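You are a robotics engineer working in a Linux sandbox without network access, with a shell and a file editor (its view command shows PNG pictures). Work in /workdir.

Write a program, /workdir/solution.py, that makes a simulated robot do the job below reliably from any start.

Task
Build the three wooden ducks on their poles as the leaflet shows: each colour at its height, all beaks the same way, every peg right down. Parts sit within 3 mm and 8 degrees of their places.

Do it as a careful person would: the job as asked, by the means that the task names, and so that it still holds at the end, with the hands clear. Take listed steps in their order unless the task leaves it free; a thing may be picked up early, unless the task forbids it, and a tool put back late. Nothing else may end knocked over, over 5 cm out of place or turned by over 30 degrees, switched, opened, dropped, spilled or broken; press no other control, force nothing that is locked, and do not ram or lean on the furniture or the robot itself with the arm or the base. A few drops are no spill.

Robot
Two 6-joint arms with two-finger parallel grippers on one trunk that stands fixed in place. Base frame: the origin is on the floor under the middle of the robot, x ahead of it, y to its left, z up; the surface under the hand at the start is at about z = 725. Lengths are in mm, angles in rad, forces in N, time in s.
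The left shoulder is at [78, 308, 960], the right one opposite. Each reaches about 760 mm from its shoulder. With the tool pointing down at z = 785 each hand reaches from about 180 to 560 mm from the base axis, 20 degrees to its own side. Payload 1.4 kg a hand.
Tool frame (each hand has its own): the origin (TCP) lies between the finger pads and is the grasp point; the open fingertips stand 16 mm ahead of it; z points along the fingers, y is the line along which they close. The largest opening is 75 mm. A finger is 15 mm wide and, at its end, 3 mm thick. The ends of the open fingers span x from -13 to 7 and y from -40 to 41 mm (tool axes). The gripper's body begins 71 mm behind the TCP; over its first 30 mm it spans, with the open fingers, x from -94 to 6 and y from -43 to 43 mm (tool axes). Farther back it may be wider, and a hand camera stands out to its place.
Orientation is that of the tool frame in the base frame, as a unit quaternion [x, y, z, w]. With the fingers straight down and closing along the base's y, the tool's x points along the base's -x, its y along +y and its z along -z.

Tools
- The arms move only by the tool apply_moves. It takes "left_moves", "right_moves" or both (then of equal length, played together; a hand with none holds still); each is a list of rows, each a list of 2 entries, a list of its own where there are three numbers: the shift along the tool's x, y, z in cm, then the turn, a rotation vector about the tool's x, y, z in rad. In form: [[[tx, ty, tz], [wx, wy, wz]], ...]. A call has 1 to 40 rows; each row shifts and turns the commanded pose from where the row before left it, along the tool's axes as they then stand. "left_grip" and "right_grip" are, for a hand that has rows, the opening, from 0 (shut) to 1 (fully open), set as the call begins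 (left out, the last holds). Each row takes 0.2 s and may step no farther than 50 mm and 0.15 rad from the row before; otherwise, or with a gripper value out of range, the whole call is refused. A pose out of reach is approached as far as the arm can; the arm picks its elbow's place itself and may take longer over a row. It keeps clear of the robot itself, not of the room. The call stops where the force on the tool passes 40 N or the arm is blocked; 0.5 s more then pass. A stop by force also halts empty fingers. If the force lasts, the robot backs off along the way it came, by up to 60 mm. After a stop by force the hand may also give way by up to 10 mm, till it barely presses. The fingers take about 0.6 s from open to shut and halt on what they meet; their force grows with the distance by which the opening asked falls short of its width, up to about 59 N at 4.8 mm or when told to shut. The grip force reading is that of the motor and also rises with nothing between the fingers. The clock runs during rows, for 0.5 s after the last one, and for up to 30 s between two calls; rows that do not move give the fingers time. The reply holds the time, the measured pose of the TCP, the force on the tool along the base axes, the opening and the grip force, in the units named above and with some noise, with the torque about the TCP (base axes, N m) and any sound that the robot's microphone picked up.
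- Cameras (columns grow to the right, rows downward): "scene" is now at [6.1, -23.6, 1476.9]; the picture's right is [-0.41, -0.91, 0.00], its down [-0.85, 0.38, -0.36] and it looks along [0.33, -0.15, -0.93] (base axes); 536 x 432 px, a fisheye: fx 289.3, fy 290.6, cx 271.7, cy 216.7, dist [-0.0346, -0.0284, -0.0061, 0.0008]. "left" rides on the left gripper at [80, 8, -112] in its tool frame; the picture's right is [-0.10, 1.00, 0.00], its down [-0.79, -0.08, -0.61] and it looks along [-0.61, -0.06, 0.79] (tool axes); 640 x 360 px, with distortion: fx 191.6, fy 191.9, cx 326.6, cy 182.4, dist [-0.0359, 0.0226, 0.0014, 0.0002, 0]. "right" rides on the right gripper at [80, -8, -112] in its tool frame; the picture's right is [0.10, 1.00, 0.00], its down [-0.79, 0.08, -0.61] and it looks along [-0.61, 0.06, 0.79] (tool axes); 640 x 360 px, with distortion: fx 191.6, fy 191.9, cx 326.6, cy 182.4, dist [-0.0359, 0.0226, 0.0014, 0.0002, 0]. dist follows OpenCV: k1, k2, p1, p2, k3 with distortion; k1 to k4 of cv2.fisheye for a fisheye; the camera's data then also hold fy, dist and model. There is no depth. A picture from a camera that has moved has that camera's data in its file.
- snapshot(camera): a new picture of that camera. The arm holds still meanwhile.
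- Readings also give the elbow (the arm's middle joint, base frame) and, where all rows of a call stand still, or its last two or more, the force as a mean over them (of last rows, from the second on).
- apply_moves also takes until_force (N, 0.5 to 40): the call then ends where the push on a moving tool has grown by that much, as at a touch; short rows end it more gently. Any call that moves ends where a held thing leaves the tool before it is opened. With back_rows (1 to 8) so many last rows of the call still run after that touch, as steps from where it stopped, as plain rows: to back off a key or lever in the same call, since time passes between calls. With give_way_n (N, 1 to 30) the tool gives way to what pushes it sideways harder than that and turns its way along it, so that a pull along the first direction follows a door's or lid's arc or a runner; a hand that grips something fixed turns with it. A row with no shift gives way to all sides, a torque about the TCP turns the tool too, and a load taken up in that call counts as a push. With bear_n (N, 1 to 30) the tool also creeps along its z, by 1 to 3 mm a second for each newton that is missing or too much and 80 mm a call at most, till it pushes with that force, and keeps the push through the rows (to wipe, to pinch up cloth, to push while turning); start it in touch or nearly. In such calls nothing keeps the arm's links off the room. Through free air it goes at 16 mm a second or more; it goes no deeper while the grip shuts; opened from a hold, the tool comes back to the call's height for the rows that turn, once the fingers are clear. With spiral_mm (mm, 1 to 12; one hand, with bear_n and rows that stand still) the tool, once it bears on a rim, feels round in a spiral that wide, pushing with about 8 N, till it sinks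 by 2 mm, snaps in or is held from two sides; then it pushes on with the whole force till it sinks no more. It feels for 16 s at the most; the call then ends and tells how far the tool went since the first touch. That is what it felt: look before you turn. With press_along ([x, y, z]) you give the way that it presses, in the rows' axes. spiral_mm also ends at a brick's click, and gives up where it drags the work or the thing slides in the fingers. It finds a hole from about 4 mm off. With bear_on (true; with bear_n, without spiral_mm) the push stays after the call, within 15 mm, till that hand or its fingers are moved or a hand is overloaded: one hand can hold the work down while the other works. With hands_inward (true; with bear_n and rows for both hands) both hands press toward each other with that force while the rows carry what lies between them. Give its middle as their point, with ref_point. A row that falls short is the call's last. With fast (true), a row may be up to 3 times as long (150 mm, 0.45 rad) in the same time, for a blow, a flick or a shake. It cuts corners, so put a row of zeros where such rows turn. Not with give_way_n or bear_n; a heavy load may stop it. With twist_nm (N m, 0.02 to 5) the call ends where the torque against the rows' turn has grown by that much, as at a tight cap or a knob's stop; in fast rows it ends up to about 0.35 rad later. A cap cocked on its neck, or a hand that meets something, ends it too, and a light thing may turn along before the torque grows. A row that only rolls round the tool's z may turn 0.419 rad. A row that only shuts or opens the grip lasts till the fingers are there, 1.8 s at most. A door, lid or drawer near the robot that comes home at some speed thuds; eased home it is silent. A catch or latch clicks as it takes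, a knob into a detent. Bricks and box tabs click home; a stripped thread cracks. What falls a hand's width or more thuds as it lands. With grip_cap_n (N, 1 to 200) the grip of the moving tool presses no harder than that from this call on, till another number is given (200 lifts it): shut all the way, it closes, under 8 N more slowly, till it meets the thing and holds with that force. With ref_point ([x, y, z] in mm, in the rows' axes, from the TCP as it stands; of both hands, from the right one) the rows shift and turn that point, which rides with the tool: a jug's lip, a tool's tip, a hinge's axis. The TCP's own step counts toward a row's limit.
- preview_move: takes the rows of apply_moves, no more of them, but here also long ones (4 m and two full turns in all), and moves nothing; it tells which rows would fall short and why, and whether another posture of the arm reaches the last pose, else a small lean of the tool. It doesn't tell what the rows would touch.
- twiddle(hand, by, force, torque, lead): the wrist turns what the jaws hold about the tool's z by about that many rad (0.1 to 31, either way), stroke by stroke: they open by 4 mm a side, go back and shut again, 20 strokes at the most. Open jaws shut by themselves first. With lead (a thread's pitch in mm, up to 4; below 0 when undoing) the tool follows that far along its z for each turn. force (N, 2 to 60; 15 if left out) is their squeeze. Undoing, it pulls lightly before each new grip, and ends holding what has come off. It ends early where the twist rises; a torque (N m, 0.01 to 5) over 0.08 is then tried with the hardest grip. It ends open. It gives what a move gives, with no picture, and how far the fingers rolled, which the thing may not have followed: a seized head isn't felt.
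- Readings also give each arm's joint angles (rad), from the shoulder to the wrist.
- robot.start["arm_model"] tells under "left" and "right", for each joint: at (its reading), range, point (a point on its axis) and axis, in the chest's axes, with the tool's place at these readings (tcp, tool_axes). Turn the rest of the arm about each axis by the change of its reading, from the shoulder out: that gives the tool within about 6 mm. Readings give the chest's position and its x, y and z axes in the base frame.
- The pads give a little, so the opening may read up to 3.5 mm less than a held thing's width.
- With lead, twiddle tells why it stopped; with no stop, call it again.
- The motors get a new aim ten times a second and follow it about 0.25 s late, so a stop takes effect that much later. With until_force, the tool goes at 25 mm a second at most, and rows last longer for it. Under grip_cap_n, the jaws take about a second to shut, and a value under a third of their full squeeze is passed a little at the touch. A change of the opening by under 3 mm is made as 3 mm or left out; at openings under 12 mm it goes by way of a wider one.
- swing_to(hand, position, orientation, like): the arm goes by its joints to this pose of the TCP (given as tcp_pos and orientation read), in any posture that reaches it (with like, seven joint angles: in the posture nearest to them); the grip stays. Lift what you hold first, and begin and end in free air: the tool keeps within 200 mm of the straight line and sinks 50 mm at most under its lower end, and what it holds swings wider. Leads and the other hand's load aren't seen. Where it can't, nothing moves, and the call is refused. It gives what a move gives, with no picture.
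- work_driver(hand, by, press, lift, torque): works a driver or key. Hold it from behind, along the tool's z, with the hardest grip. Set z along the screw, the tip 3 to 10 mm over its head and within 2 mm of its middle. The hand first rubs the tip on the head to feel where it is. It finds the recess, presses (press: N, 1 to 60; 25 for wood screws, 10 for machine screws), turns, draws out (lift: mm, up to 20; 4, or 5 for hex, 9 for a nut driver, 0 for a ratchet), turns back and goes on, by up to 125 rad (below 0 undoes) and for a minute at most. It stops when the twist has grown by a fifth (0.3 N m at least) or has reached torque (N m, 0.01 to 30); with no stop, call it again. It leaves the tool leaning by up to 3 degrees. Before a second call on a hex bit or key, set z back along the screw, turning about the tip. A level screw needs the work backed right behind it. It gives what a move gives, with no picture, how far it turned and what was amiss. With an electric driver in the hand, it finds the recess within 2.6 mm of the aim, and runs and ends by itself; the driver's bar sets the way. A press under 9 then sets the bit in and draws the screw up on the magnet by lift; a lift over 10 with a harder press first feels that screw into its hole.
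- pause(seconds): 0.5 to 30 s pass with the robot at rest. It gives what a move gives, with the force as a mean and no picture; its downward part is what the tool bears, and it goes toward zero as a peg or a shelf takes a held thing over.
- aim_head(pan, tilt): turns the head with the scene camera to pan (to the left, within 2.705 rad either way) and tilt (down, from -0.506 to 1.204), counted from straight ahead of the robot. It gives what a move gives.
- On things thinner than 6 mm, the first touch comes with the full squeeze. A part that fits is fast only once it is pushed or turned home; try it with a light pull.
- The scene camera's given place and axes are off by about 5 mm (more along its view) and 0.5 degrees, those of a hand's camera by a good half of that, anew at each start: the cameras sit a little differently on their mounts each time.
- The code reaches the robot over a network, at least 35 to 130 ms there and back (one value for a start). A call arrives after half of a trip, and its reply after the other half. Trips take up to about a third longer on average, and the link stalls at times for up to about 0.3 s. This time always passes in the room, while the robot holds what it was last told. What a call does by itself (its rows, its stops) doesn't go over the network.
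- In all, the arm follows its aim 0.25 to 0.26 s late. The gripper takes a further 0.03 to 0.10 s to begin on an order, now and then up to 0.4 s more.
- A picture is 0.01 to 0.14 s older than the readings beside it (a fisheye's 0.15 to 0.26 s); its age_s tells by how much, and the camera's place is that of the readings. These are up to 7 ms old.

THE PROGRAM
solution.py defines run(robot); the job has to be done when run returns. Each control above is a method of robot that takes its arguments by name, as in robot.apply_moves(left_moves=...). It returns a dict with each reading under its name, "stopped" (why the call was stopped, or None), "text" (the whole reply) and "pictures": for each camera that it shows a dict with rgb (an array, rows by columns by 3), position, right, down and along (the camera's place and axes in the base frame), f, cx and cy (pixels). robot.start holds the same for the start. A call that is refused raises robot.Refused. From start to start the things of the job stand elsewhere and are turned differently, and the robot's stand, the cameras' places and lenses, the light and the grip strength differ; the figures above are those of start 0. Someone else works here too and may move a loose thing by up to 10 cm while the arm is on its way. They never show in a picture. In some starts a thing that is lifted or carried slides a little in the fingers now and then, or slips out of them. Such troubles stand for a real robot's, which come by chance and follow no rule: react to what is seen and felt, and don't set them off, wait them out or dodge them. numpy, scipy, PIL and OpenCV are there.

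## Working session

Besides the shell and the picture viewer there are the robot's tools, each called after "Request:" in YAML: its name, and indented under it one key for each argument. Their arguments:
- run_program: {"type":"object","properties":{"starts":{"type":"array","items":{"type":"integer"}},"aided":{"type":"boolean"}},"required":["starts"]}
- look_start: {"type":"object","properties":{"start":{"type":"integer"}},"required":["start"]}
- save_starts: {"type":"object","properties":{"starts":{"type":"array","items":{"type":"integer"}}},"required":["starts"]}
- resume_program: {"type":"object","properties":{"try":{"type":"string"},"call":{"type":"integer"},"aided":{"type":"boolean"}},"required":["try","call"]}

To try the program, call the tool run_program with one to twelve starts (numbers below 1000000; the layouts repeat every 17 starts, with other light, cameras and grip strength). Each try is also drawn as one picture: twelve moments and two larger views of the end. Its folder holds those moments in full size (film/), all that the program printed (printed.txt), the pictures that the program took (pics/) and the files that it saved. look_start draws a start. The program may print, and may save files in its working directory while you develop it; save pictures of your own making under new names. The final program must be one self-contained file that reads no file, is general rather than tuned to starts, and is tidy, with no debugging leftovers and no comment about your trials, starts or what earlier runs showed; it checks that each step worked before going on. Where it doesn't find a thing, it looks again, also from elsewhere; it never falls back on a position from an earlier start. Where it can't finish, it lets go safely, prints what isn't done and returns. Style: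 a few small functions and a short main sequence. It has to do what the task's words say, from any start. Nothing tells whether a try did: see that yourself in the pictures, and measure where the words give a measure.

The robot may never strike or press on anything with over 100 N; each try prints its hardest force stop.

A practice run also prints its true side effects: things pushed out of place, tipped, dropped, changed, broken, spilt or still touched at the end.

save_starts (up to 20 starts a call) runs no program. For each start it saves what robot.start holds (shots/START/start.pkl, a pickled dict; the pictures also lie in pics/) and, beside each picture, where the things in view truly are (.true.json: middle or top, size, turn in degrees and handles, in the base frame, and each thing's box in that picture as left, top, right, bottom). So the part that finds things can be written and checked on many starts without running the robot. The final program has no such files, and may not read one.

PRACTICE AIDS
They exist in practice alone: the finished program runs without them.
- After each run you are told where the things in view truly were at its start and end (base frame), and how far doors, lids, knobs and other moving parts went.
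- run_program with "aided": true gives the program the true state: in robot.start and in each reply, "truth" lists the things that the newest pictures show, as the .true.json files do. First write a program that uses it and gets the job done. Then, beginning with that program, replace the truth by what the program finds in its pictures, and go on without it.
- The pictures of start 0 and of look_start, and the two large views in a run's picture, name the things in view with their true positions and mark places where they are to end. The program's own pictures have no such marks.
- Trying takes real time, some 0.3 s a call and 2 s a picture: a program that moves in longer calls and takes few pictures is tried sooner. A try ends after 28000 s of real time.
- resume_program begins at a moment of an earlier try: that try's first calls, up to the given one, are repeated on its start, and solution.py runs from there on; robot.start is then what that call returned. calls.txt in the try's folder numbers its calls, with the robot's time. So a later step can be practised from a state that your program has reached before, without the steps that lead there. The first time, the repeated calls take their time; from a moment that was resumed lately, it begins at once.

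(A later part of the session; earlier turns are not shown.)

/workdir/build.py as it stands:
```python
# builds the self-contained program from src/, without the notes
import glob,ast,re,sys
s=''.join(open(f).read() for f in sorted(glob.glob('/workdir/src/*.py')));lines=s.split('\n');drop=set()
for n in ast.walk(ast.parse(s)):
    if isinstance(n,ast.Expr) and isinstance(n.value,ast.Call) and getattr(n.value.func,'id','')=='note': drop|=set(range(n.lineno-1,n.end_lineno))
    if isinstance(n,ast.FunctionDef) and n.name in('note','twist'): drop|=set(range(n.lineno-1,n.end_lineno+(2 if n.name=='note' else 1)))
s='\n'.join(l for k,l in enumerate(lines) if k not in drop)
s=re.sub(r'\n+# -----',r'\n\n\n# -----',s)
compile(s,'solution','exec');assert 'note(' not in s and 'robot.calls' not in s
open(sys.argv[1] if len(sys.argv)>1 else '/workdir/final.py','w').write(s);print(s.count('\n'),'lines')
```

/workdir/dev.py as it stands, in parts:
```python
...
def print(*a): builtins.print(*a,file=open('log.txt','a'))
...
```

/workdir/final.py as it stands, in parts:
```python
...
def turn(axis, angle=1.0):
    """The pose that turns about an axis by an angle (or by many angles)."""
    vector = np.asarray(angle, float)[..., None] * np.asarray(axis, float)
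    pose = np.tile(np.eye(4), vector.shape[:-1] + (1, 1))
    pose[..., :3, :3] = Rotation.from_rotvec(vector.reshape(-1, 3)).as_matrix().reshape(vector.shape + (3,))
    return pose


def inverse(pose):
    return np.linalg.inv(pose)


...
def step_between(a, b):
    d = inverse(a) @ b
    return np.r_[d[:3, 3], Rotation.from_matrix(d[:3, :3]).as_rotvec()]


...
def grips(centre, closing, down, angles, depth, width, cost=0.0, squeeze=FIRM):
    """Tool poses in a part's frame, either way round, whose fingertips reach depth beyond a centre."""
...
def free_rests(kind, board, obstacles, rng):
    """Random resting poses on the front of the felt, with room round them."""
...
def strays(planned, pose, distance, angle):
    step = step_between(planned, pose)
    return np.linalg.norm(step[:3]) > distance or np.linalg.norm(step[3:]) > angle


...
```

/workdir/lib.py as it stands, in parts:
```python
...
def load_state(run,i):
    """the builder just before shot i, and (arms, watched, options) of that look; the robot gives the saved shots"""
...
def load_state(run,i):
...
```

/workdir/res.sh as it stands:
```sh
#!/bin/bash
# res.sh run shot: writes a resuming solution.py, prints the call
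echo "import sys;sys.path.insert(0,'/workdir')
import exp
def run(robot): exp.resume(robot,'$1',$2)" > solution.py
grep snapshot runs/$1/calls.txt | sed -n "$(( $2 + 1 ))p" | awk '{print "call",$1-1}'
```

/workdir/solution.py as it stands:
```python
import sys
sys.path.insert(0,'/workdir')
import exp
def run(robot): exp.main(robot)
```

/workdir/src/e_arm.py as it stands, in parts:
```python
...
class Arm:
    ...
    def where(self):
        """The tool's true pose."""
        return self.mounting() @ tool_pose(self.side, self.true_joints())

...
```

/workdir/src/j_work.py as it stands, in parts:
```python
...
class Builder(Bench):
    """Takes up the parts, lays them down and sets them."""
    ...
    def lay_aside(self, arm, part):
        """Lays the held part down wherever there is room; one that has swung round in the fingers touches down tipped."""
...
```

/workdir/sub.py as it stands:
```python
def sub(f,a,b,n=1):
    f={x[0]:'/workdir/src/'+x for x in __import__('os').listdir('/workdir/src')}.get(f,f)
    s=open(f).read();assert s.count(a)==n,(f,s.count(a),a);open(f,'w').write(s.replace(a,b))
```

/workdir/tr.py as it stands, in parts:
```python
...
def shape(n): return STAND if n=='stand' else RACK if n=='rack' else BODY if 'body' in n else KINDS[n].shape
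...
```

```bash
cd /workdir && python3 - <<'E'
from sub import sub
sub('a','''def adjoint(pose):''','''def strays(planned, pose, distance, angle):
    step = step_between(planned, pose)
    return np.linalg.norm(step[:3]) > distance or np.linalg.norm(step[3:]) > angle


def adjoint(pose):''')
E
cat > t65.py <<'E'
import lib,collections
from lib import *
b,_=load_state('057_start139',114);rng=np.random.default_rng(int(sys.argv[1]))
got=[];lib.note=lambda *a: got.append(a[1:3]) if a[0]=='ASIDE' else None
Builder.put_down=lambda *a: None
for p in b.parts:
    if p.parent in b.arms: p.parent=None;p.pose=None
for name in ('blue body','head','neck','long pole','short pole'):
    p=[p for p in b.parts if p.name==name][0];keep=p.pose,p.parent;C=collections.Counter();t0=time.time()
    for k in range(14):
        arm=b.arms[k%2];g=rng.integers(len(p.kind.grips));p.parent=arm;arm.width=p.kind.widths[g]
        p.pose=IN_GRIP@turn(Y,rng.uniform(-1,1))@inverse(IN_GRIP)@inverse(p.kind.grips[g])
        try: b.lay_aside(arm,p);C[got[-1]]+=1
        except NoWay: C['none']+=1
    p.pose,p.parent=keep;print(name,dict(C),'%.1f s each'%((time.time()-t0)/14))
E
python3 t65.py 0 & python3 t65.py 1; wait; ./res.sh 057_start139 114
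```

```text
blue body {(2, 0): 11, (2, 0.5): 2, (2, 0.25): 1} 0.1 s each
head {(2, 0): 13, (2, 0.25): 1} 0.2 s each
neck {(2, 0.25): 3, (2, 0.5): 6, (2, 0): 2, (5, 0): 1, (9, 1.2): 1, (5, 0.8): 1} 0.0 s each
long pole {(5, 0): 1, 'none': 4, (20, 1.5): 2, (2, 0.25): 4, (9, 1.2): 1, (2, 0.5): 1, (15, 0): 1} 0.0 s each
short pole {(2, 0.25): 4, (2, 0.5): 3, (2, 0): 3, (5, 0.8): 2, (5, 0): 2} 0.0 s each
blue body {(2, 0): 8, (2, 0.5): 4, (2, 0.25): 2} 0.1 s each
head {(2, 0): 12, (2, 0.5): 1, (5, 0.5): 1} 0.2 s each
neck {(2, 0.5): 5, (2, 0): 3, (5, 0): 1, (2, 0.25): 3, (9, 0): 1, (5, 0.5): 1} 0.0 s each
long pole {(5, 0.8): 4, 'none': 2, (2, 0.5): 2, (20, 1.5): 2, (5, 0): 3, (9, 1.2): 1} 0.0 s each
short pole {(2, 0.5): 2, (2, 0): 6, (5, 0): 2, (2, 0.25): 3, (5, 0.8): 1} 0.0 s each
call 278
```

```bash
cd /workdir && python3 - <<'E'
from sub import sub
sub('g','''def free_rests(kind, board, obstacles, rng):
    """Random resting poses on the front of the felt, with room round them."""
    count = 70000 // len(kind.grips)
''','''def free_rests(kind, board, obstacles, rng, count=None):
    """Random resting poses on the front of the felt, with room round them; the more grips, the fewer are drawn."""
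    count = count or 70000 // len(kind.grips)
''')
sub('j','''        rests = np.vstack([free_rests(kind, self.felt.where(), obstacles, self.rng) for _ in range(5)])
''','''        rests = free_rests(kind, self.felt.where(), obstacles, self.rng, 4000)
''')
E
python3 t65.py 0 & python3 t65.py 1; wait; cat solution.py
```

```text
blue body {(2, 0): 11, (2, 0.5): 2, (2, 0.25): 1} 0.2 s each
head {(2, 0): 13, (2, 0.25): 1} 0.5 s each
neck {(2, 0): 4, (2, 0.25): 2, (2, 0.5): 7, (5, 0): 1} 0.2 s each
long pole {(2, 0): 11, (2, 0.25): 3} 0.2 s each
short pole {(2, 0.25): 4, (2, 0): 6, (2, 0.5): 4} 0.2 s each
blue body {(2, 0): 8, (2, 0.5): 3, (2, 0.25): 3} 0.3 s each
head {(2, 0): 12, (2, 0.5): 1, (5, 0.5): 1} 0.5 s each
neck {(2, 0.5): 4, (2, 0): 6, (5, 0): 1, (2, 0.25): 3} 0.2 s each
long pole {(2, 0.25): 4, (2, 0): 8, (2, 0.5): 2} 0.2 s each
short pole {(2, 0.5): 3, (2, 0): 9, (2, 0.25): 2} 0.1 s each
import sys;sys.path.insert(0,'/workdir')
import exp
def run(robot): exp.resume(robot,'057_start139',114)
```

Request:
resume_program:
  try: "057_start139"
  call: 278
  aided: true

```text
start 139: the program ran to its end; ended at 1716 s after 463 calls; force stops 0; side effects: none; picture: runs/058_start139/film.png
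truly, at the start (base frame, mm): short pole middle [450.0, -395.0, 783.0], turned -90.0 degrees; red duck body middle [403.0, -10.0, 750.0], turned -147.0 degrees; duck neck middle [399.0, -352.0, 753.0], turned 12.0 degrees; duck head middle [487.0, 177.0, 743.0], turned -158.0 degrees; long pole middle [450.0, -455.0, 813.0], turned -90.0 degrees; yellow duck body middle [590.0, 113.0, 750.0], turned 57.0 degrees; duck neck middle [540.0, -517.0, 762.0], turned 103.0 degrees; duck head middle [591.0, 256.0, 743.0], turned -159.0 degrees; middle pole middle [450.0, -335.0, 798.0], turned -90.0 degrees; blue duck body middle [479.0, 68.0, 750.0], turned -177.0 degrees; duck neck middle [577.0, -424.0, 741.0], turned 82.0 degrees; duck head middle [395.0, 272.0, 734.0], turned 94.0 degrees
truly, at the end (base frame, mm): short pole middle [558.0, -19.0, 799.0], turned -90.0 degrees; red duck body middle [558.0, -25.0, 850.0], turned -90.0 degrees; duck neck middle [560.0, -193.0, 906.0], turned -1.0 degrees; duck head middle [559.0, -87.0, 963.0], turned -90.0 degrees; long pole middle [559.0, -116.0, 829.0], turned -90.0 degrees; yellow duck body middle [559.0, -122.0, 910.0], turned -90.0 degrees; duck neck middle [558.0, 1.0, 876.0], turned 179.0 degrees; duck head middle [559.0, 11.0, 903.0], turned -92.0 degrees; middle pole middle [559.0, -212.0, 814.0], turned -91.0 degrees; blue duck body middle [559.0, -219.0, 880.0], turned -91.0 degrees; duck neck middle [559.0, -96.0, 936.0], turned 90.0 degrees; duck head middle [560.0, -183.0, 933.0], turned -91.0 degrees
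truly, parts that move: ginger sweet carton back flap turns from 0 (shut) to 108 (open) degrees: 106 at the start, 106 to 106 on the way, 106 at the end; ginger sweet carton left flap turns from 0 (shut) to 108 (open) degrees: 100 at the start, 100 to 100 on the way, 100 at the end
Trying again: the blue body has slid in the fingers
Trying again: the neck cannot be brought to its place
Trying again: the head has moved
open []
```

```bash
cd /workdir; grep -a -A8 "ASIDE" runs/058_start139/log.txt | cut -c1-160; grep -a -B6 -A6 "cannot be brought" runs/058_start139/log.txt | cut -c1-160; tail -1 runs/058_start139/log.txt; python3 build.py solution.py && cp solution.py bak/solution_v3.py && rm -rf bak/src12 && cp -r src bak/src12 && md5sum solution.py; awk 'length>130' solution.py
```

```text
    lean [-4.04 -0.92 -5.84]
  pressed [-0.23 -0.49 -9.43]
    shot 198 lr [-0.4 -0.2 -0.5] [-0.3  1.5 -0.9] felt 0.95 stand 0.99 middle p 0.93 blue bod 0.88 neck 0.80 t 1.0
  seat [ 0.26 -0.2  -9.51] [-1.88 -1.71  0.23]
    shot 200 lr [-0.1 -0.1 -0.1] [ 0.3 -1.5 -0.7] felt 0.96 stand 0.99 neck 0.81 t 0.6
  after 0.81 [-0.06  0.06  0.36 -0.01 -0.01 -0.99]
MISHAP the neck cannot be brought to its place call 199
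      roll neck -21 1.71 -> 2.00
    shot 202 r [ 1.3  2.5 -0.1] felt 1.00 neck 0.73 t 0.4
    shot 203 r [ 0.8  0.5 -0.5] felt 1.00 neck 0.72 t 0.3
PICK neck right cost 5.1 level 3 skew 0.00 at [ 5.21 -9.02 29.74] z [ 0.64 -0.07 -0.76] call 205
    shot 204 r [-0.3 -1.  -1.6] felt 1.00 stand 0.85 neck 0.83 t 0.3
    shot 205 r [ 0.1  0.2 -0.2] felt 1.00 stand 0.93 neck 0.84 t 0.3
END calls 463 real 937
2001 lines
3b72a9ce7f65ac367826c2a08b6c0191  solution.py
```

Request:
run_program:
  starts: [142,143,144,145,146,147,148,149,150,151,152,153]

```text
start 142: the program ran to its end; ended at 1387 s after 576 calls; force stops 0; side effects: none; picture: runs/059_start142/film.png
truly, at the start (base frame, mm): short pole middle [400.0, -195.0, 783.0], turned -90.0 degrees; red duck body middle [387.0, 464.0, 750.0], turned 104.0 degrees; duck neck middle [397.0, -24.0, 762.0], turned 81.0 degrees; duck head middle [504.0, 416.0, 743.0], turned -97.0 degrees; long pole middle [400.0, -255.0, 813.0], turned -90.0 degrees; yellow duck body middle [519.0, 313.0, 750.0], turned 29.0 degrees; duck neck middle [327.0, -177.0, 732.0], turned -84.0 degrees; duck head middle [391.0, 267.0, 743.0], turned 23.0 degrees; middle pole middle [400.0, -135.0, 798.0], turned -90.0 degrees; blue duck body middle [338.0, 186.0, 746.0], turned -119.0 degrees; duck neck middle [479.0, -323.0, 762.0], turned 81.0 degrees; duck head middle [440.0, 508.0, 739.0], turned -76.0 degrees; walnut stand middle [510.0, 85.0, 749.0], turned -90.0 degrees; duck kit board middle [500.0, 85.0, 736.0], turned -90.0 degrees; ginger sweet carton left flap middle [624.0, -680.0, 941.0], turned to 100.0 degrees (shut 0.0, open 108.0); ginger sweet carton back flap middle [715.0, -545.0, 940.0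], turned to 106.0 degrees (shut 0.0, open 108.0)
truly, at the end (base frame, mm): short pole middle [509.0, 182.0, 799.0], turned -89.0 degrees; red duck body middle [509.0, 176.0, 850.0], turned -88.0 degrees; duck neck middle [508.0, 202.0, 876.0], turned 92.0 degrees; duck head middle [507.0, 212.0, 903.0], turned -88.0 degrees; long pole middle [509.0, 85.0, 829.0], turned 1.0 degrees; yellow duck body middle [510.0, 79.0, 910.0], turned -89.0 degrees; duck neck middle [509.0, 105.0, 936.0], turned 92.0 degrees; duck head middle [511.0, 18.0, 933.0], turned -92.0 degrees; middle pole middle [510.0, -12.0, 814.0], turned -90.0 degrees; blue duck body middle [511.0, -18.0, 880.0], turned -90.0 degrees; duck neck middle [511.0, 8.0, 906.0], turned 178.0 degrees; duck head middle [509.0, 115.0, 963.0], turned -88.0 degrees
truly, parts that move: ginger sweet carton left flap turns from 0 (shut) to 108 (open) degrees: 100 at the start, 100 to 100 on the way, 100 at the end; ginger sweet carton back flap turns from 0 (shut) to 108 (open) degrees: 106 at the start, 106 to 106 on the way, 106 at the end; ginger sweet carton right flap turns from 0 (shut) to 108 (open) degrees: 98 at the start, 98 to 98 on the way, 98 at the end
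Trying again: the yellow body has slid in the fingers, or its seat has moved
Trying again: the head has slid in the fingers

start 143: the program ran to its end; ended at 1603 s after 692 calls; force stops 0; side effects: none; picture: runs/059_start143/film.png
truly, at the start (base frame, mm): short pole middle [450.0, -345.0, 783.0], turned -90.0 degrees; red duck body middle [421.0, 280.0, 750.0], turned -123.0 degrees; duck neck middle [377.0, -218.0, 732.0], turned -85.0 degrees; duck head middle [456.0, 110.0, 743.0], turned -107.0 degrees; long pole middle [450.0, -405.0, 813.0], turned -90.0 degrees; yellow duck body middle [560.0, 169.0, 750.0], turned -90.0 degrees; duck neck middle [554.0, -314.0, 762.0], turned -95.0 degrees; duck head middle [441.0, 193.0, 743.0], turned -150.0 degrees; middle pole middle [450.0, -285.0, 798.0], turned -90.0 degrees; blue duck body middle [413.0, 11.0, 750.0], turned 119.0 degrees; duck neck middle [546.0, -482.0, 753.0], turned 36.0 degrees; duck head middle [436.0, 361.0, 737.0], turned -138.0 degrees
truly, at the end (base frame, mm): short pole middle [558.0, 31.0, 799.0], turned -90.0 degrees; red duck body middle [559.0, 25.0, 850.0], turned -91.0 degrees; duck neck middle [559.0, -46.0, 936.0], turned -90.0 degrees; duck head middle [559.0, -133.0, 933.0], turned -90.0 degrees; long pole middle [559.0, -66.0, 829.0], turned -90.0 degrees; yellow duck body middle [559.0, -72.0, 910.0], turned -90.0 degrees; duck neck middle [559.0, -143.0, 906.0], turned -90.0 degrees; duck head middle [559.0, 61.0, 903.0], turned -91.0 degrees; middle pole middle [560.0, -163.0, 814.0], turned -89.0 degrees; blue duck body middle [560.0, -169.0, 880.0], turned -89.0 degrees; duck neck middle [559.0, 51.0, 876.0], turned 89.0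 degrees; duck head middle [559.0, -36.0, 963.0], turned -90.0 degrees
truly, parts that move: ginger sweet carton back flap turns from 0 (shut) to 108 (open) degrees: 106 at the start, 106 to 106 on the way, 106 at the end; ginger sweet carton left flap turns from 0 (shut) to 108 (open) degrees: 100 at the start, 100 to 100 on the way, 100 at the end

start 144: the program ran to its end; ended at 1257 s after 550 calls; force stops 0; side effects: none; picture: runs/059_start144/film.png
truly, at the start (base frame, mm): short pole middle [400.0, -295.0, 783.0], turned -90.0 degrees; red duck body middle [489.0, 284.0, 750.0], turned 175.0 degrees; duck neck middle [359.0, -34.0, 762.0], turned -19.0 degrees; duck head middle [342.0, 242.0, 734.0], turned -100.0 degrees; long pole middle [400.0, -355.0, 813.0], turned -90.0 degrees; yellow duck body middle [384.0, 67.0, 750.0], turned 0.0 degrees; duck neck middle [534.0, -357.0, 762.0], turned -134.0 degrees; duck head middle [359.0, 333.0, 743.0], turned -118.0 degrees; middle pole middle [400.0, -235.0, 798.0], turned -90.0 degrees; blue duck body middle [494.0, 222.0, 750.0], turned -15.0 degrees; duck neck middle [369.0, -432.0, 753.0], turned 27.0 degrees; duck head middle [388.0, 173.0, 743.0], turned 27.0 degrees; walnut stand middle [510.0, -15.0, 749.0], turned -90.0 degrees; duck kit board middle [500.0, -15.0, 736.0], turned -90.0 degrees
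truly, at the end (base frame, mm): short pole middle [509.0, 81.0, 799.0], turned -90.0 degrees; red duck body middle [509.0, 75.0, 850.0], turned -90.0 degrees; duck neck middle [509.0, 101.0, 876.0], turned 90.0 degrees; duck head middle [509.0, 14.0, 963.0], turned -91.0 degrees; long pole middle [509.0, -16.0, 829.0], turned 1.0 degrees; yellow duck body middle [509.0, -22.0, 910.0], turned -89.0 degrees; duck neck middle [509.0, -93.0, 906.0], turned -90.0 degrees; duck head middle [510.0, -83.0, 933.0], turned -90.0 degrees; middle pole middle [509.0, -113.0, 814.0], turned -90.0 degrees; blue duck body middle [509.0, -119.0, 880.0], turned -90.0 degrees; duck neck middle [508.0, 4.0, 936.0], turned -1.0 degrees; duck head middle [509.0, 110.0, 903.0], turned -90.0 degrees
truly, parts that move: ginger sweet carton back flap turns from 0 (shut) to 108 (open) degrees: 106 at the start, 106 to 106 on the way, 106 at the end; ginger sweet carton left flap turns from 0 (shut) to 108 (open) degrees: 100 at the start, 100 to 100 on the way, 100 at the end

start 145: the program ran to its end; ended at 1676 s after 711 calls; force stops 0; side effects: none; picture: runs/059_start145/film.png
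truly, at the start (base frame, mm): short pole middle [400.0, -295.0, 783.0], turned -90.0 degrees; red duck body middle [484.0, 197.0, 750.0], turned -22.0 degrees; duck neck middle [372.0, -70.0, 762.0], turned -87.0 degrees; duck head middle [502.0, 256.0, 743.0], turned 146.0 degrees; long pole middle [400.0, -355.0, 813.0], turned -90.0 degrees; yellow duck body middle [524.0, 389.0, 750.0], turned -76.0 degrees; duck neck middle [561.0, -382.0, 762.0], turned 81.0 degrees; duck head middle [378.0, 399.0, 743.0], turned 80.0 degrees; middle pole middle [400.0, -235.0, 798.0], turned -90.0 degrees; blue duck body middle [342.0, -7.0, 746.0], turned -173.0 degrees; duck neck middle [594.0, -271.0, 762.0], turned 7.0 degrees; duck head middle [331.0, 172.0, 734.0], turned -14.0 degrees; walnut stand middle [510.0, -15.0, 749.0], turned -90.0 degrees; duck kit board middle [500.0, -15.0, 736.0], turned -90.0 degrees
truly, at the end (base frame, mm): short pole middle [510.0, 82.0, 799.0], turned -91.0 degrees; red duck body middle [510.0, 75.0, 850.0], turned -91.0 degrees; duck head middle [510.0, -83.0, 933.0], turned -90.0 degrees; long pole middle [510.0, -15.0, 829.0], turned -90.0 degrees; yellow duck body middle [510.0, -21.0, 910.0], turned -90.0 degrees; duck neck middle [510.0, -92.0, 906.0], turned -179.0 degrees; duck head middle [511.0, 111.0, 903.0], turned -91.0 degrees; middle pole middle [510.0, -112.0, 814.0], turned -90.0 degrees; blue duck body middle [510.0, -119.0, 880.0], turned -90.0 degrees; duck neck middle [510.0, 4.0, 936.0], turned 0.0 degrees; duck head middle [510.0, 14.0, 963.0], turned -90.0 degrees
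truly, parts that move: ginger sweet carton back flap turns from 0 (shut) to 108 (open) degrees: 106 at the start, 106 to 106 on the way, 106 at the end; ginger sweet carton left flap turns from 0 (shut) to 108 (open) degrees: 100 at the start, 100 to 100 on the way, 100 at the end
Trying again: the blue body has moved
Trying again: the blue body has moved

start 146: the program ran to its end; ended at 2082 s after 908 calls; force stops 0; side effects: none; picture: runs/059_start146/film.png
truly, at the start (base frame, mm): short pole middle [500.0, -345.0, 783.0], turned -90.0 degrees; red duck body middle [482.0, -16.0, 750.0], turned 84.0 degrees; duck neck middle [476.0, -145.0, 762.0], turned 152.0 degrees; duck head middle [449.0, 240.0, 741.0], turned 166.0 degrees; long pole middle [500.0, -405.0, 813.0], turned -90.0 degrees; yellow duck body middle [532.0, 317.0, 750.0], turned 93.0 degrees; duck neck middle [468.0, -376.0, 762.0], turned -168.0 degrees; duck head middle [432.0, 111.0, 737.0], turned 12.0 degrees; middle pole middle [500.0, -285.0, 798.0], turned -90.0 degrees; blue duck body middle [550.0, 146.0, 750.0], turned 129.0 degrees; duck neck middle [588.0, -445.0, 762.0], turned 25.0 degrees; duck head middle [625.0, 109.0, 743.0], turned 10.0 degrees
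truly, at the end (base frame, mm): short pole middle [610.0, 31.0, 799.0], turned -90.0 degrees; red duck body middle [610.0, 25.0, 850.0], turned -90.0 degrees; duck neck middle [610.0, 51.0, 876.0], turned 180.0 degrees; duck head middle [610.0, -133.0, 933.0], turned -92.0 degrees; long pole middle [609.0, -66.0, 829.0], turned -91.0 degrees; yellow duck body middle [609.0, -72.0, 910.0], turned -91.0 degrees; duck neck middle [610.0, -143.0, 906.0], turned 178.0 degrees; duck head middle [610.0, 61.0, 903.0], turned -90.0 degrees; middle pole middle [609.0, -163.0, 814.0], turned -90.0 degrees; blue duck body middle [609.0, -169.0, 880.0], turned -90.0 degrees; duck neck middle [609.0, -46.0, 936.0], turned -1.0 degrees; duck head middle [610.0, -36.0, 963.0], turned -91.0 degrees
truly, parts that move: ginger sweet carton back flap turns from 0 (shut) to 108 (open) degrees: 106 at the start, 106 to 106 on the way, 106 at the end; ginger sweet carton left flap turns from 0 (shut) to 108 (open) degrees: 100 at the start, 100 to 100 on the way, 100 at the end
Trying again: the head has slid in the fingers, or its seat has moved

start 147: the program ran to its end; ended at 1422 s after 660 calls; force stops 0; side effects: none; picture: runs/059_start147/film.png
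truly, at the start (base frame, mm): short pole middle [450.0, -245.0, 783.0], turned -90.0 degrees; red duck body middle [445.0, 298.0, 750.0], turned -175.0 degrees; duck neck middle [423.0, -95.0, 762.0], turned -26.0 degrees; duck head middle [417.0, 198.0, 743.0], turned -105.0 degrees; long pole middle [450.0, -305.0, 813.0], turned -90.0 degrees; yellow duck body middle [525.0, 229.0, 750.0], turned -27.0 degrees; duck neck middle [579.0, -300.0, 762.0], turned 66.0 degrees; duck head middle [525.0, 455.0, 739.0], turned 52.0 degrees; middle pole middle [450.0, -185.0, 798.0], turned -90.0 degrees; blue duck body middle [397.0, 46.0, 749.0], turned 55.0 degrees; duck neck middle [495.0, -275.0, 762.0], turned 77.0 degrees; duck head middle [459.0, 347.0, 743.0], turned -31.0 degrees; walnut stand middle [560.0, 35.0, 749.0], turned -90.0 degrees; duck kit board middle [550.0, 35.0, 736.0], turned -90.0 degrees
truly, at the end (base frame, mm): short pole middle [560.0, 132.0, 799.0], turned -91.0 degrees; red duck body middle [560.0, 125.0, 850.0], turned -91.0 degrees; duck neck middle [561.0, 151.0, 876.0], turned -1.0 degrees; duck head middle [561.0, 161.0, 903.0], turned -91.0 degrees; long pole middle [560.0, 35.0, 829.0], turned -90.0 degrees; yellow duck body middle [560.0, 28.0, 910.0], turned -90.0 degrees; duck neck middle [561.0, -43.0, 906.0], turned 88.0 degrees; duck head middle [560.0, 64.0, 963.0], turned -89.0 degrees; middle pole middle [560.0, -62.0, 814.0], turned -91.0 degrees; blue duck body middle [560.0, -68.0, 880.0], turned -92.0 degrees; duck neck middle [560.0, 54.0, 936.0], turned 91.0 degrees; duck head middle [562.0, -33.0, 933.0], turned -92.0 degrees
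truly, parts that move: ginger sweet carton back flap turns from 0 (shut) to 108 (open) degrees: 106 at the start, 106 to 106 on the way, 106 at the end; ginger sweet carton left flap turns from 0 (shut) to 108 (open) degrees: 100 at the start, 100 to 100 on the way, 100 at the end
Trying again: the head has slid in the fingers, or its seat has moved

start 148: the program ran to its end; ended at 1357 s after 571 calls; force stops 0; side effects: none; picture: runs/059_start148/film.png
truly, at the start (base frame, mm): short pole middle [400.0, -395.0, 783.0], turned -90.0 degrees; red duck body middle [376.0, 87.0, 750.0], turned 68.0 degrees; duck neck middle [437.0, -302.0, 762.0], turned -169.0 degrees; duck head middle [332.0, 180.0, 734.0], turned -61.0 degrees; long pole middle [400.0, -455.0, 813.0], turned -90.0 degrees; yellow duck body middle [341.0, -156.0, 746.0], turned 149.0 degrees; duck neck middle [460.0, -507.0, 762.0], turned -83.0 degrees; duck head middle [464.0, 317.0, 734.0], turned -17.0 degrees; middle pole middle [400.0, -335.0, 798.0], turned -90.0 degrees; blue duck body middle [358.0, -7.0, 750.0], turned 155.0 degrees; duck neck middle [525.0, -404.0, 762.0], turned 85.0 degrees; duck head middle [398.0, -84.0, 743.0], turned 152.0 degrees; walnut stand middle [510.0, -115.0, 749.0], turned -90.0 degrees; duck kit board middle [500.0, -115.0, 736.0], turned -90.0 degrees
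truly, at the end (base frame, mm): short pole middle [509.0, -19.0, 799.0], turned -88.0 degrees; red duck body middle [508.0, -25.0, 850.0], turned -88.0 degrees; duck neck middle [508.0, -96.0, 936.0], turned -178.0 degrees; duck head middle [508.0, -87.0, 963.0], turned -88.0 degrees; long pole middle [509.0, -116.0, 829.0], turned 91.0 degrees; yellow duck body middle [509.0, -122.0, 910.0], turned -89.0 degrees; duck neck middle [508.0, 1.0, 876.0], turned 1.0 degrees; duck head middle [507.0, 10.0, 903.0], turned -89.0 degrees; middle pole middle [509.0, -212.0, 814.0], turned -90.0 degrees; blue duck body middle [509.0, -219.0, 880.0], turned -90.0 degrees; duck neck middle [509.0, -193.0, 906.0], turned 89.0 degrees; duck head middle [509.0, -183.0, 933.0], turned -91.0 degrees
truly, parts that move: ginger sweet carton back flap turns from 0 (shut) to 108 (open) degrees: 106 at the start, 106 to 106 on the way, 106 at the end; ginger sweet carton left flap turns from 0 (shut) to 108 (open) degrees: 100 at the start, 100 to 100 on the way, 100 at the end
Trying again: the long pole or its seat is not where it should be
Trying again: the head has slid in the fingers

start 149: the program ran to its end; ended at 2321 s after 1048 calls; force stops 0; side effects: none; picture: runs/059_start149/film.png
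truly, at the start (base frame, mm): short pole middle [450.0, -245.0, 783.0], turned -90.0 degrees; red duck body middle [500.0, 269.0, 750.0], turned -90.0 degrees; duck neck middle [469.0, -95.0, 762.0], turned -143.0 degrees; duck head middle [517.0, 439.0, 743.0], turned -171.0 degrees; long pole middle [450.0, -305.0, 813.0], turned -90.0 degrees; yellow duck body middle [560.0, 269.0, 750.0], turned -90.0 degrees; duck head middle [449.0, 394.0, 743.0], turned -23.0 degrees; middle pole middle [450.0, -185.0, 798.0], turned -90.0 degrees; blue duck body middle [414.0, 137.0, 750.0], turned -81.0 degrees; duck head middle [442.0, 317.0, 743.0], turned -136.0 degrees; walnut stand middle [560.0, 35.0, 749.0], turned -90.0 degrees; duck kit board middle [550.0, 35.0, 736.0], turned -90.0 degrees
truly, at the end (base frame, mm): short pole middle [557.0, 132.0, 799.0], turned -90.0 degrees; red duck body middle [557.0, 126.0, 850.0], turned -91.0 degrees; duck neck middle [558.0, 152.0, 876.0], turned -93.0 degrees; duck head middle [560.0, -32.0, 933.0], turned -91.0 degrees; long pole middle [558.0, 35.0, 829.0], turned -90.0 degrees; yellow duck body middle [559.0, 29.0, 910.0], turned -90.0 degrees; duck neck middle [560.0, -42.0, 906.0], turned -1.0 degrees; duck head middle [558.0, 162.0, 903.0], turned -94.0 degrees; middle pole middle [559.0, -62.0, 814.0], turned -90.0 degrees; blue duck body middle [559.0, -68.0, 880.0], turned -91.0 degrees; duck neck middle [559.0, 55.0, 936.0], turned -89.0 degrees; duck head middle [559.0, 64.0, 963.0], turned -89.0 degrees
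truly, parts that move: ginger sweet carton back flap turns from 0 (shut) to 108 (open) degrees: 106 at the start, 106 to 106 on the way, 106 at the end; ginger sweet carton left flap turns from 0 (shut) to 108 (open) degrees: 100 at the start, 100 to 100 on the way, 100 at the end
Trying again: the short pole does not go in
Trying again: the short pole does not go in
Trying again: the short pole does not go in
Trying again: the short pole does not go in
Trying again: the head has slid in the fingers, or its seat has moved

start 150: the program ran to its end; ended at 1598 s after 697 calls; force stops 0; side effects: none; picture: runs/059_start150/film.png
truly, at the start (base frame, mm): short pole middle [450.0, -245.0, 783.0], turned -90.0 degrees; red duck body middle [379.0, 313.0, 736.0], turned 95.0 degrees; duck neck middle [460.0, -133.0, 762.0], turned 88.0 degrees; duck head middle [559.0, 302.0, 743.0], turned 114.0 degrees; long pole middle [450.0, -305.0, 813.0], turned -90.0 degrees; yellow duck body middle [428.0, 138.0, 750.0], turned -135.0 degrees; duck neck middle [395.0, -322.0, 753.0], turned -141.0 degrees; duck head middle [582.0, 386.0, 743.0], turned -91.0 degrees; middle pole middle [450.0, -185.0, 798.0], turned -90.0 degrees; blue duck body middle [406.0, 426.0, 750.0], turned 124.0 degrees; duck neck middle [568.0, -231.0, 762.0], turned -113.0 degrees; duck head middle [574.0, 458.0, 734.0], turned 7.0 degrees
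truly, at the end (base frame, mm): short pole middle [560.0, 132.0, 799.0], turned -90.0 degrees; red duck body middle [560.0, 125.0, 850.0], turned -90.0 degrees; duck neck middle [560.0, 152.0, 876.0], turned -179.0 degrees; duck head middle [560.0, -33.0, 933.0], turned -90.0 degrees; long pole middle [560.0, 35.0, 829.0], turned -89.0 degrees; yellow duck body middle [560.0, 28.0, 910.0], turned -89.0 degrees; duck neck middle [559.0, 54.0, 936.0], turned -88.0 degrees; duck head middle [560.0, 161.0, 903.0], turned -90.0 degrees; middle pole middle [560.0, -63.0, 814.0], turned -91.0 degrees; blue duck body middle [560.0, -69.0, 880.0], turned -91.0 degrees; duck neck middle [560.0, -43.0, 906.0], turned -90.0 degrees; duck head middle [559.0, 64.0, 963.0], turned -89.0 degrees
truly, parts that move: ginger sweet carton back flap turns from 0 (shut) to 108 (open) degrees: 106 at the start, 106 to 106 on the way, 106 at the end; ginger sweet carton left flap turns from 0 (shut) to 108 (open) degrees: 100 at the start, 100 to 100 on the way, 100 at the end
Trying again: the head has slid in the fingers
Trying again: the head has slid in the fingers

start 151: the program ran to its end; ended at 1317 s after 571 calls; force stops 0; side effects: none; picture: runs/059_start151/film.png
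truly, at the start (base frame, mm): short pole middle [400.0, -295.0, 783.0], turned -90.0 degrees; red duck body middle [372.0, 70.0, 750.0], turned 65.0 degrees; duck neck middle [346.0, -153.0, 753.0], turned -133.0 degrees; duck head middle [413.0, 175.0, 743.0], turned 165.0 degrees; long pole middle [400.0, -355.0, 813.0], turned -90.0 degrees; yellow duck body middle [473.0, 263.0, 750.0], turned 40.0 degrees; duck neck middle [345.0, -330.0, 753.0], turned 86.0 degrees; duck head middle [371.0, 380.0, 743.0], turned -74.0 degrees; middle pole middle [400.0, -235.0, 798.0], turned -90.0 degrees; blue duck body middle [345.0, 248.0, 749.0], turned 8.0 degrees; duck neck middle [493.0, -409.0, 762.0], turned 74.0 degrees; duck head middle [486.0, 378.0, 743.0], turned 176.0 degrees; walnut stand middle [510.0, -15.0, 749.0], turned -90.0 degrees; duck kit board middle [500.0, -15.0, 736.0], turned -90.0 degrees
truly, at the end (base frame, mm): short pole middle [509.0, 81.0, 799.0], turned -89.0 degrees; red duck body middle [509.0, 75.0, 850.0], turned -89.0 degrees; duck neck middle [508.0, 101.0, 876.0], turned -89.0 degrees; duck head middle [508.0, 111.0, 903.0], turned -89.0 degrees; long pole middle [509.0, -16.0, 829.0], turned -89.0 degrees; yellow duck body middle [509.0, -22.0, 910.0], turned -90.0 degrees; duck neck middle [509.0, 4.0, 936.0], turned -180.0 degrees; duck head middle [509.0, 14.0, 963.0], turned -90.0 degrees; middle pole middle [509.0, -113.0, 814.0], turned -90.0 degrees; blue duck body middle [509.0, -119.0, 880.0], turned -90.0 degrees; duck neck middle [509.0, -93.0, 906.0], turned -179.0 degrees; duck head middle [509.0, -83.0, 933.0], turned -89.0 degrees
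truly, parts that move: ginger sweet carton back flap turns from 0 (shut) to 108 (open) degrees: 106 at the start, 106 to 106 on the way, 106 at the end; ginger sweet carton left flap turns from 0 (shut) to 108 (open) degrees: 100 at the start, 100 to 100 on the way, 100 at the end
Trying again: the head has moved
Trying again: the head has moved
Trying again: the head has moved
Trying again: the head has moved
Trying again: the head has moved

start 152: the program ran to its end; ended at 1288 s after 577 calls; force stops 0; side effects: none; picture: runs/059_start152/film.png
truly, at the start (base frame, mm): short pole middle [400.0, -345.0, 783.0], turned -90.0 degrees; red duck body middle [357.0, 38.0, 750.0], turned 179.0 degrees; duck neck middle [514.0, -252.0, 762.0], turned 18.0 degrees; duck head middle [424.0, 333.0, 743.0], turned -167.0 degrees; long pole middle [400.0, -405.0, 813.0], turned -90.0 degrees; yellow duck body middle [517.0, 274.0, 750.0], turned -125.0 degrees; duck neck middle [471.0, -482.0, 753.0], turned 161.0 degrees; duck head middle [364.0, 229.0, 743.0], turned 12.0 degrees; middle pole middle [400.0, -285.0, 798.0], turned -90.0 degrees; blue duck body middle [375.0, 128.0, 750.0], turned -45.0 degrees; duck neck middle [570.0, -429.0, 762.0], turned 25.0 degrees; duck head middle [465.0, 182.0, 743.0], turned 112.0 degrees; walnut stand middle [510.0, -65.0, 749.0], turned -90.0 degrees; duck kit board middle [500.0, -65.0, 736.0], turned -90.0 degrees
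truly, at the end (base frame, mm): short pole middle [510.0, 31.0, 799.0], turned -90.0 degrees; red duck body middle [510.0, 25.0, 850.0], turned -90.0 degrees; duck neck middle [510.0, -46.0, 936.0], turned 0.0 degrees; duck head middle [510.0, -36.0, 963.0], turned -90.0 degrees; long pole middle [509.0, -65.0, 829.0], turned -90.0 degrees; yellow duck body middle [510.0, -72.0, 910.0], turned -90.0 degrees; duck neck middle [510.0, 51.0, 876.0], turned 180.0 degrees; duck head middle [511.0, 60.0, 903.0], turned -90.0 degrees; middle pole middle [509.0, -162.0, 814.0], turned -91.0 degrees; blue duck body middle [508.0, -169.0, 880.0], turned -91.0 degrees; duck neck middle [509.0, -143.0, 906.0], turned 88.0 degrees; duck head middle [509.0, -133.0, 933.0], turned -90.0 degrees
truly, parts that move: ginger sweet carton back flap turns from 0 (shut) to 108 (open) degrees: 106 at the start, 106 to 106 on the way, 106 at the end; ginger sweet carton left flap turns from 0 (shut) to 108 (open) degrees: 100 at the start, 100 to 100 on the way, 100 at the end
Trying again: the blue body has slid in the fingers, or its seat has moved
Trying again: the yellow body has slid in the fingers

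start 153: the program ran to its end; ended at 1499 s after 641 calls; force stops 0; side effects: none; picture: runs/059_start153/film.png
truly, at the start (base frame, mm): short pole middle [400.0, -395.0, 783.0], turned -90.0 degrees; red duck body middle [428.0, 309.0, 746.0], turned 32.0 degrees; duck neck middle [346.0, -117.0, 753.0], turned 81.0 degrees; duck head middle [514.0, 310.0, 738.0], turned -55.0 degrees; long pole middle [400.0, -455.0, 813.0], turned -90.0 degrees; yellow duck body middle [510.0, 119.0, 750.0], turned -90.0 degrees; duck neck middle [370.0, -368.0, 762.0], turned -23.0 degrees; duck head middle [385.0, 39.0, 743.0], turned 131.0 degrees; middle pole middle [400.0, -335.0, 798.0], turned -90.0 degrees; blue duck body middle [375.0, 214.0, 750.0], turned 130.0 degrees; duck neck middle [410.0, -521.0, 762.0], turned -131.0 degrees; duck head middle [344.0, 109.0, 739.0], turned -152.0 degrees; duck kit board middle [500.0, -115.0, 736.0], turned -90.0 degrees; walnut stand middle [510.0, -115.0, 749.0], turned -90.0 degrees
truly, at the end (base frame, mm): short pole middle [508.0, -19.0, 799.0], turned -91.0 degrees; red duck body middle [508.0, -25.0, 850.0], turned -91.0 degrees; duck neck middle [508.0, -193.0, 906.0], turned 0.0 degrees; duck head middle [508.0, -87.0, 963.0], turned -90.0 degrees; long pole middle [508.0, -116.0, 829.0], turned -90.0 degrees; yellow duck body middle [508.0, -122.0, 910.0], turned -90.0 degrees; duck neck middle [508.0, -96.0, 936.0], turned 0.0 degrees; duck head middle [509.0, 10.0, 903.0], turned -91.0 degrees; middle pole middle [508.0, -213.0, 814.0], turned -90.0 degrees; blue duck body middle [508.0, -219.0, 880.0], turned -90.0 degrees; duck neck middle [508.0, 1.0, 876.0], turned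 -91.0 degrees; duck head middle [508.0, -184.0, 933.0], turned -90.0 degrees
truly, parts that move: ginger sweet carton back flap turns from 0 (shut) to 108 (open) degrees: 106 at the start, 106 to 106 on the way, 106 at the end; ginger sweet carton left flap turns from 0 (shut) to 108 (open) degrees: 100 at the start, 100 to 100 on the way, 100 at the end
```

```bash
cd /workdir && md5sum solution.py bak/solution_v3.py runs/059_start142/solution.py && ls runs/059_start145/pics/*.png | tail -8 && cat runs/059_start149/printed.txt && python3 - <<'E'
import cv2,glob,numpy as np
ims=[]
for s in range(142,154):
    f=sorted(glob.glob(f'/workdir/runs/059_start{s}/film/*'))[-1];im=cv2.imread(f);h,w=im.shape[:2]
    c=im[int(h*.12):int(h*.45),int(w*.3):int(w*.8)];c=cv2.resize(c,(480,256),interpolation=cv2.INTER_CUBIC);cv2.putText(c,str(s),(4,20),0,.7,(0,255,255),2);ims.append(c)
cv2.imwrite('/workdir/v/ends.png',np.vstack([np.hstack(ims[k:k+3]) for k in range(0,12,3)]));print(im.shape)
E
```

```text
3b72a9ce7f65ac367826c2a08b6c0191  solution.py
3b72a9ce7f65ac367826c2a08b6c0191  bak/solution_v3.py
3b72a9ce7f65ac367826c2a08b6c0191  runs/059_start142/solution.py
runs/059_start145/pics/747_left.png
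runs/059_start145/pics/751_right.png
runs/059_start145/pics/754_left.png
runs/059_start145/pics/756_left.png
runs/059_start145/pics/759_right.png
runs/059_start145/pics/761_right.png
runs/059_start145/pics/763_right.png
runs/059_start145/pics/765_right.png
Trying again: the short pole does not go in
Trying again: the short pole does not go in
Trying again: the short pole does not go in
Trying again: the short pole does not go in
Trying again: the head has slid in the fingers, or its seat has moved
(400, 640, 3)
```

View /workdir/v/ends.png

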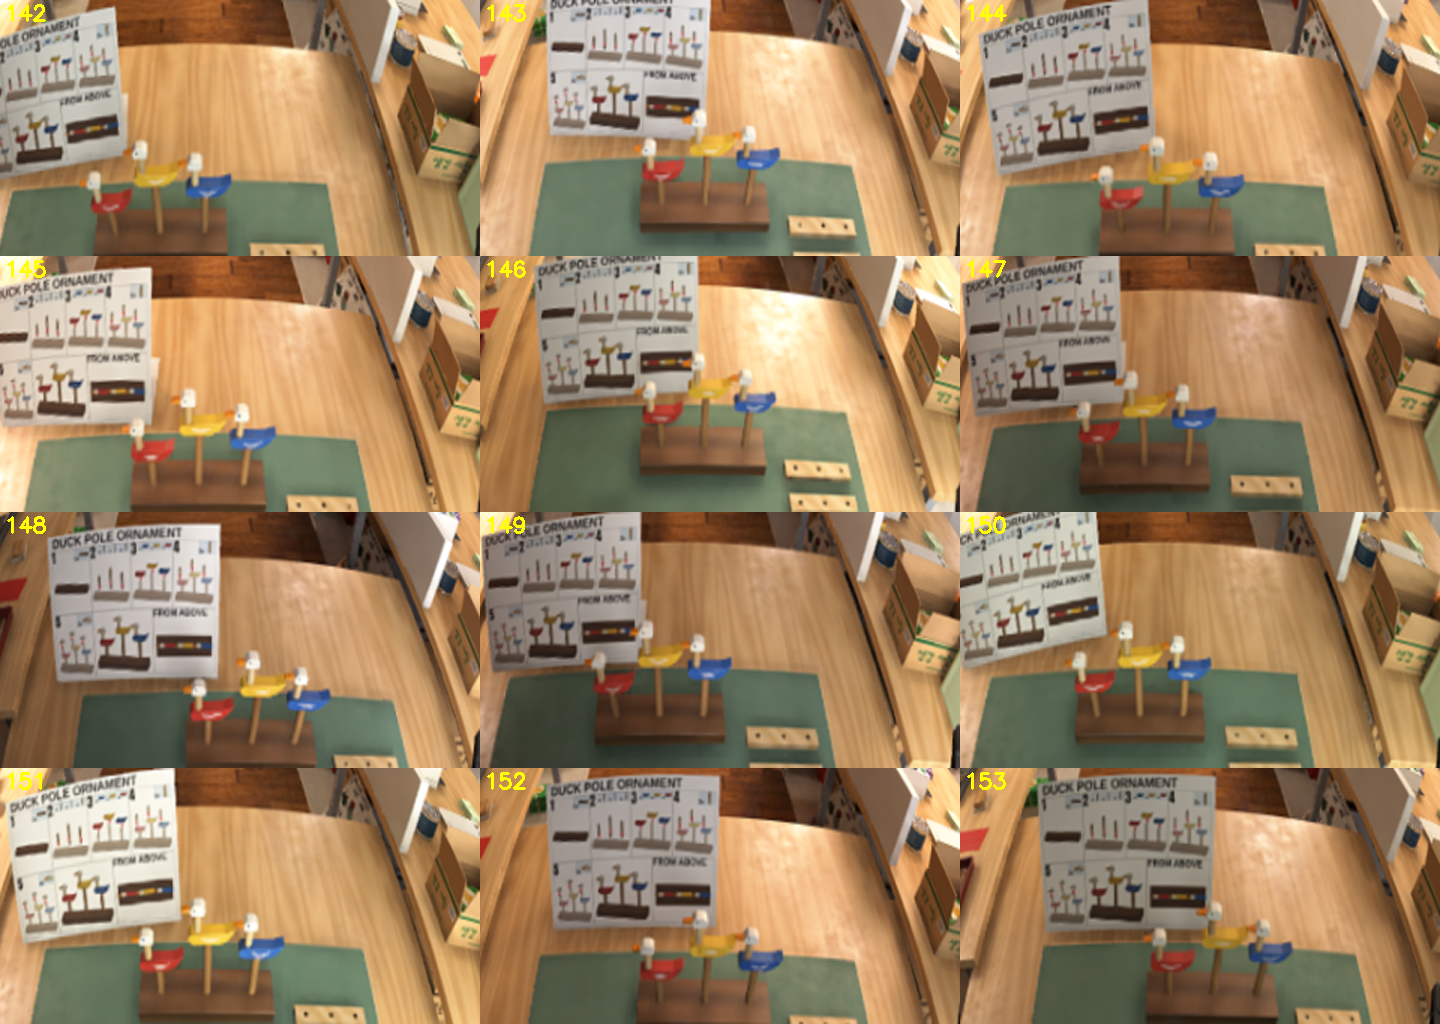

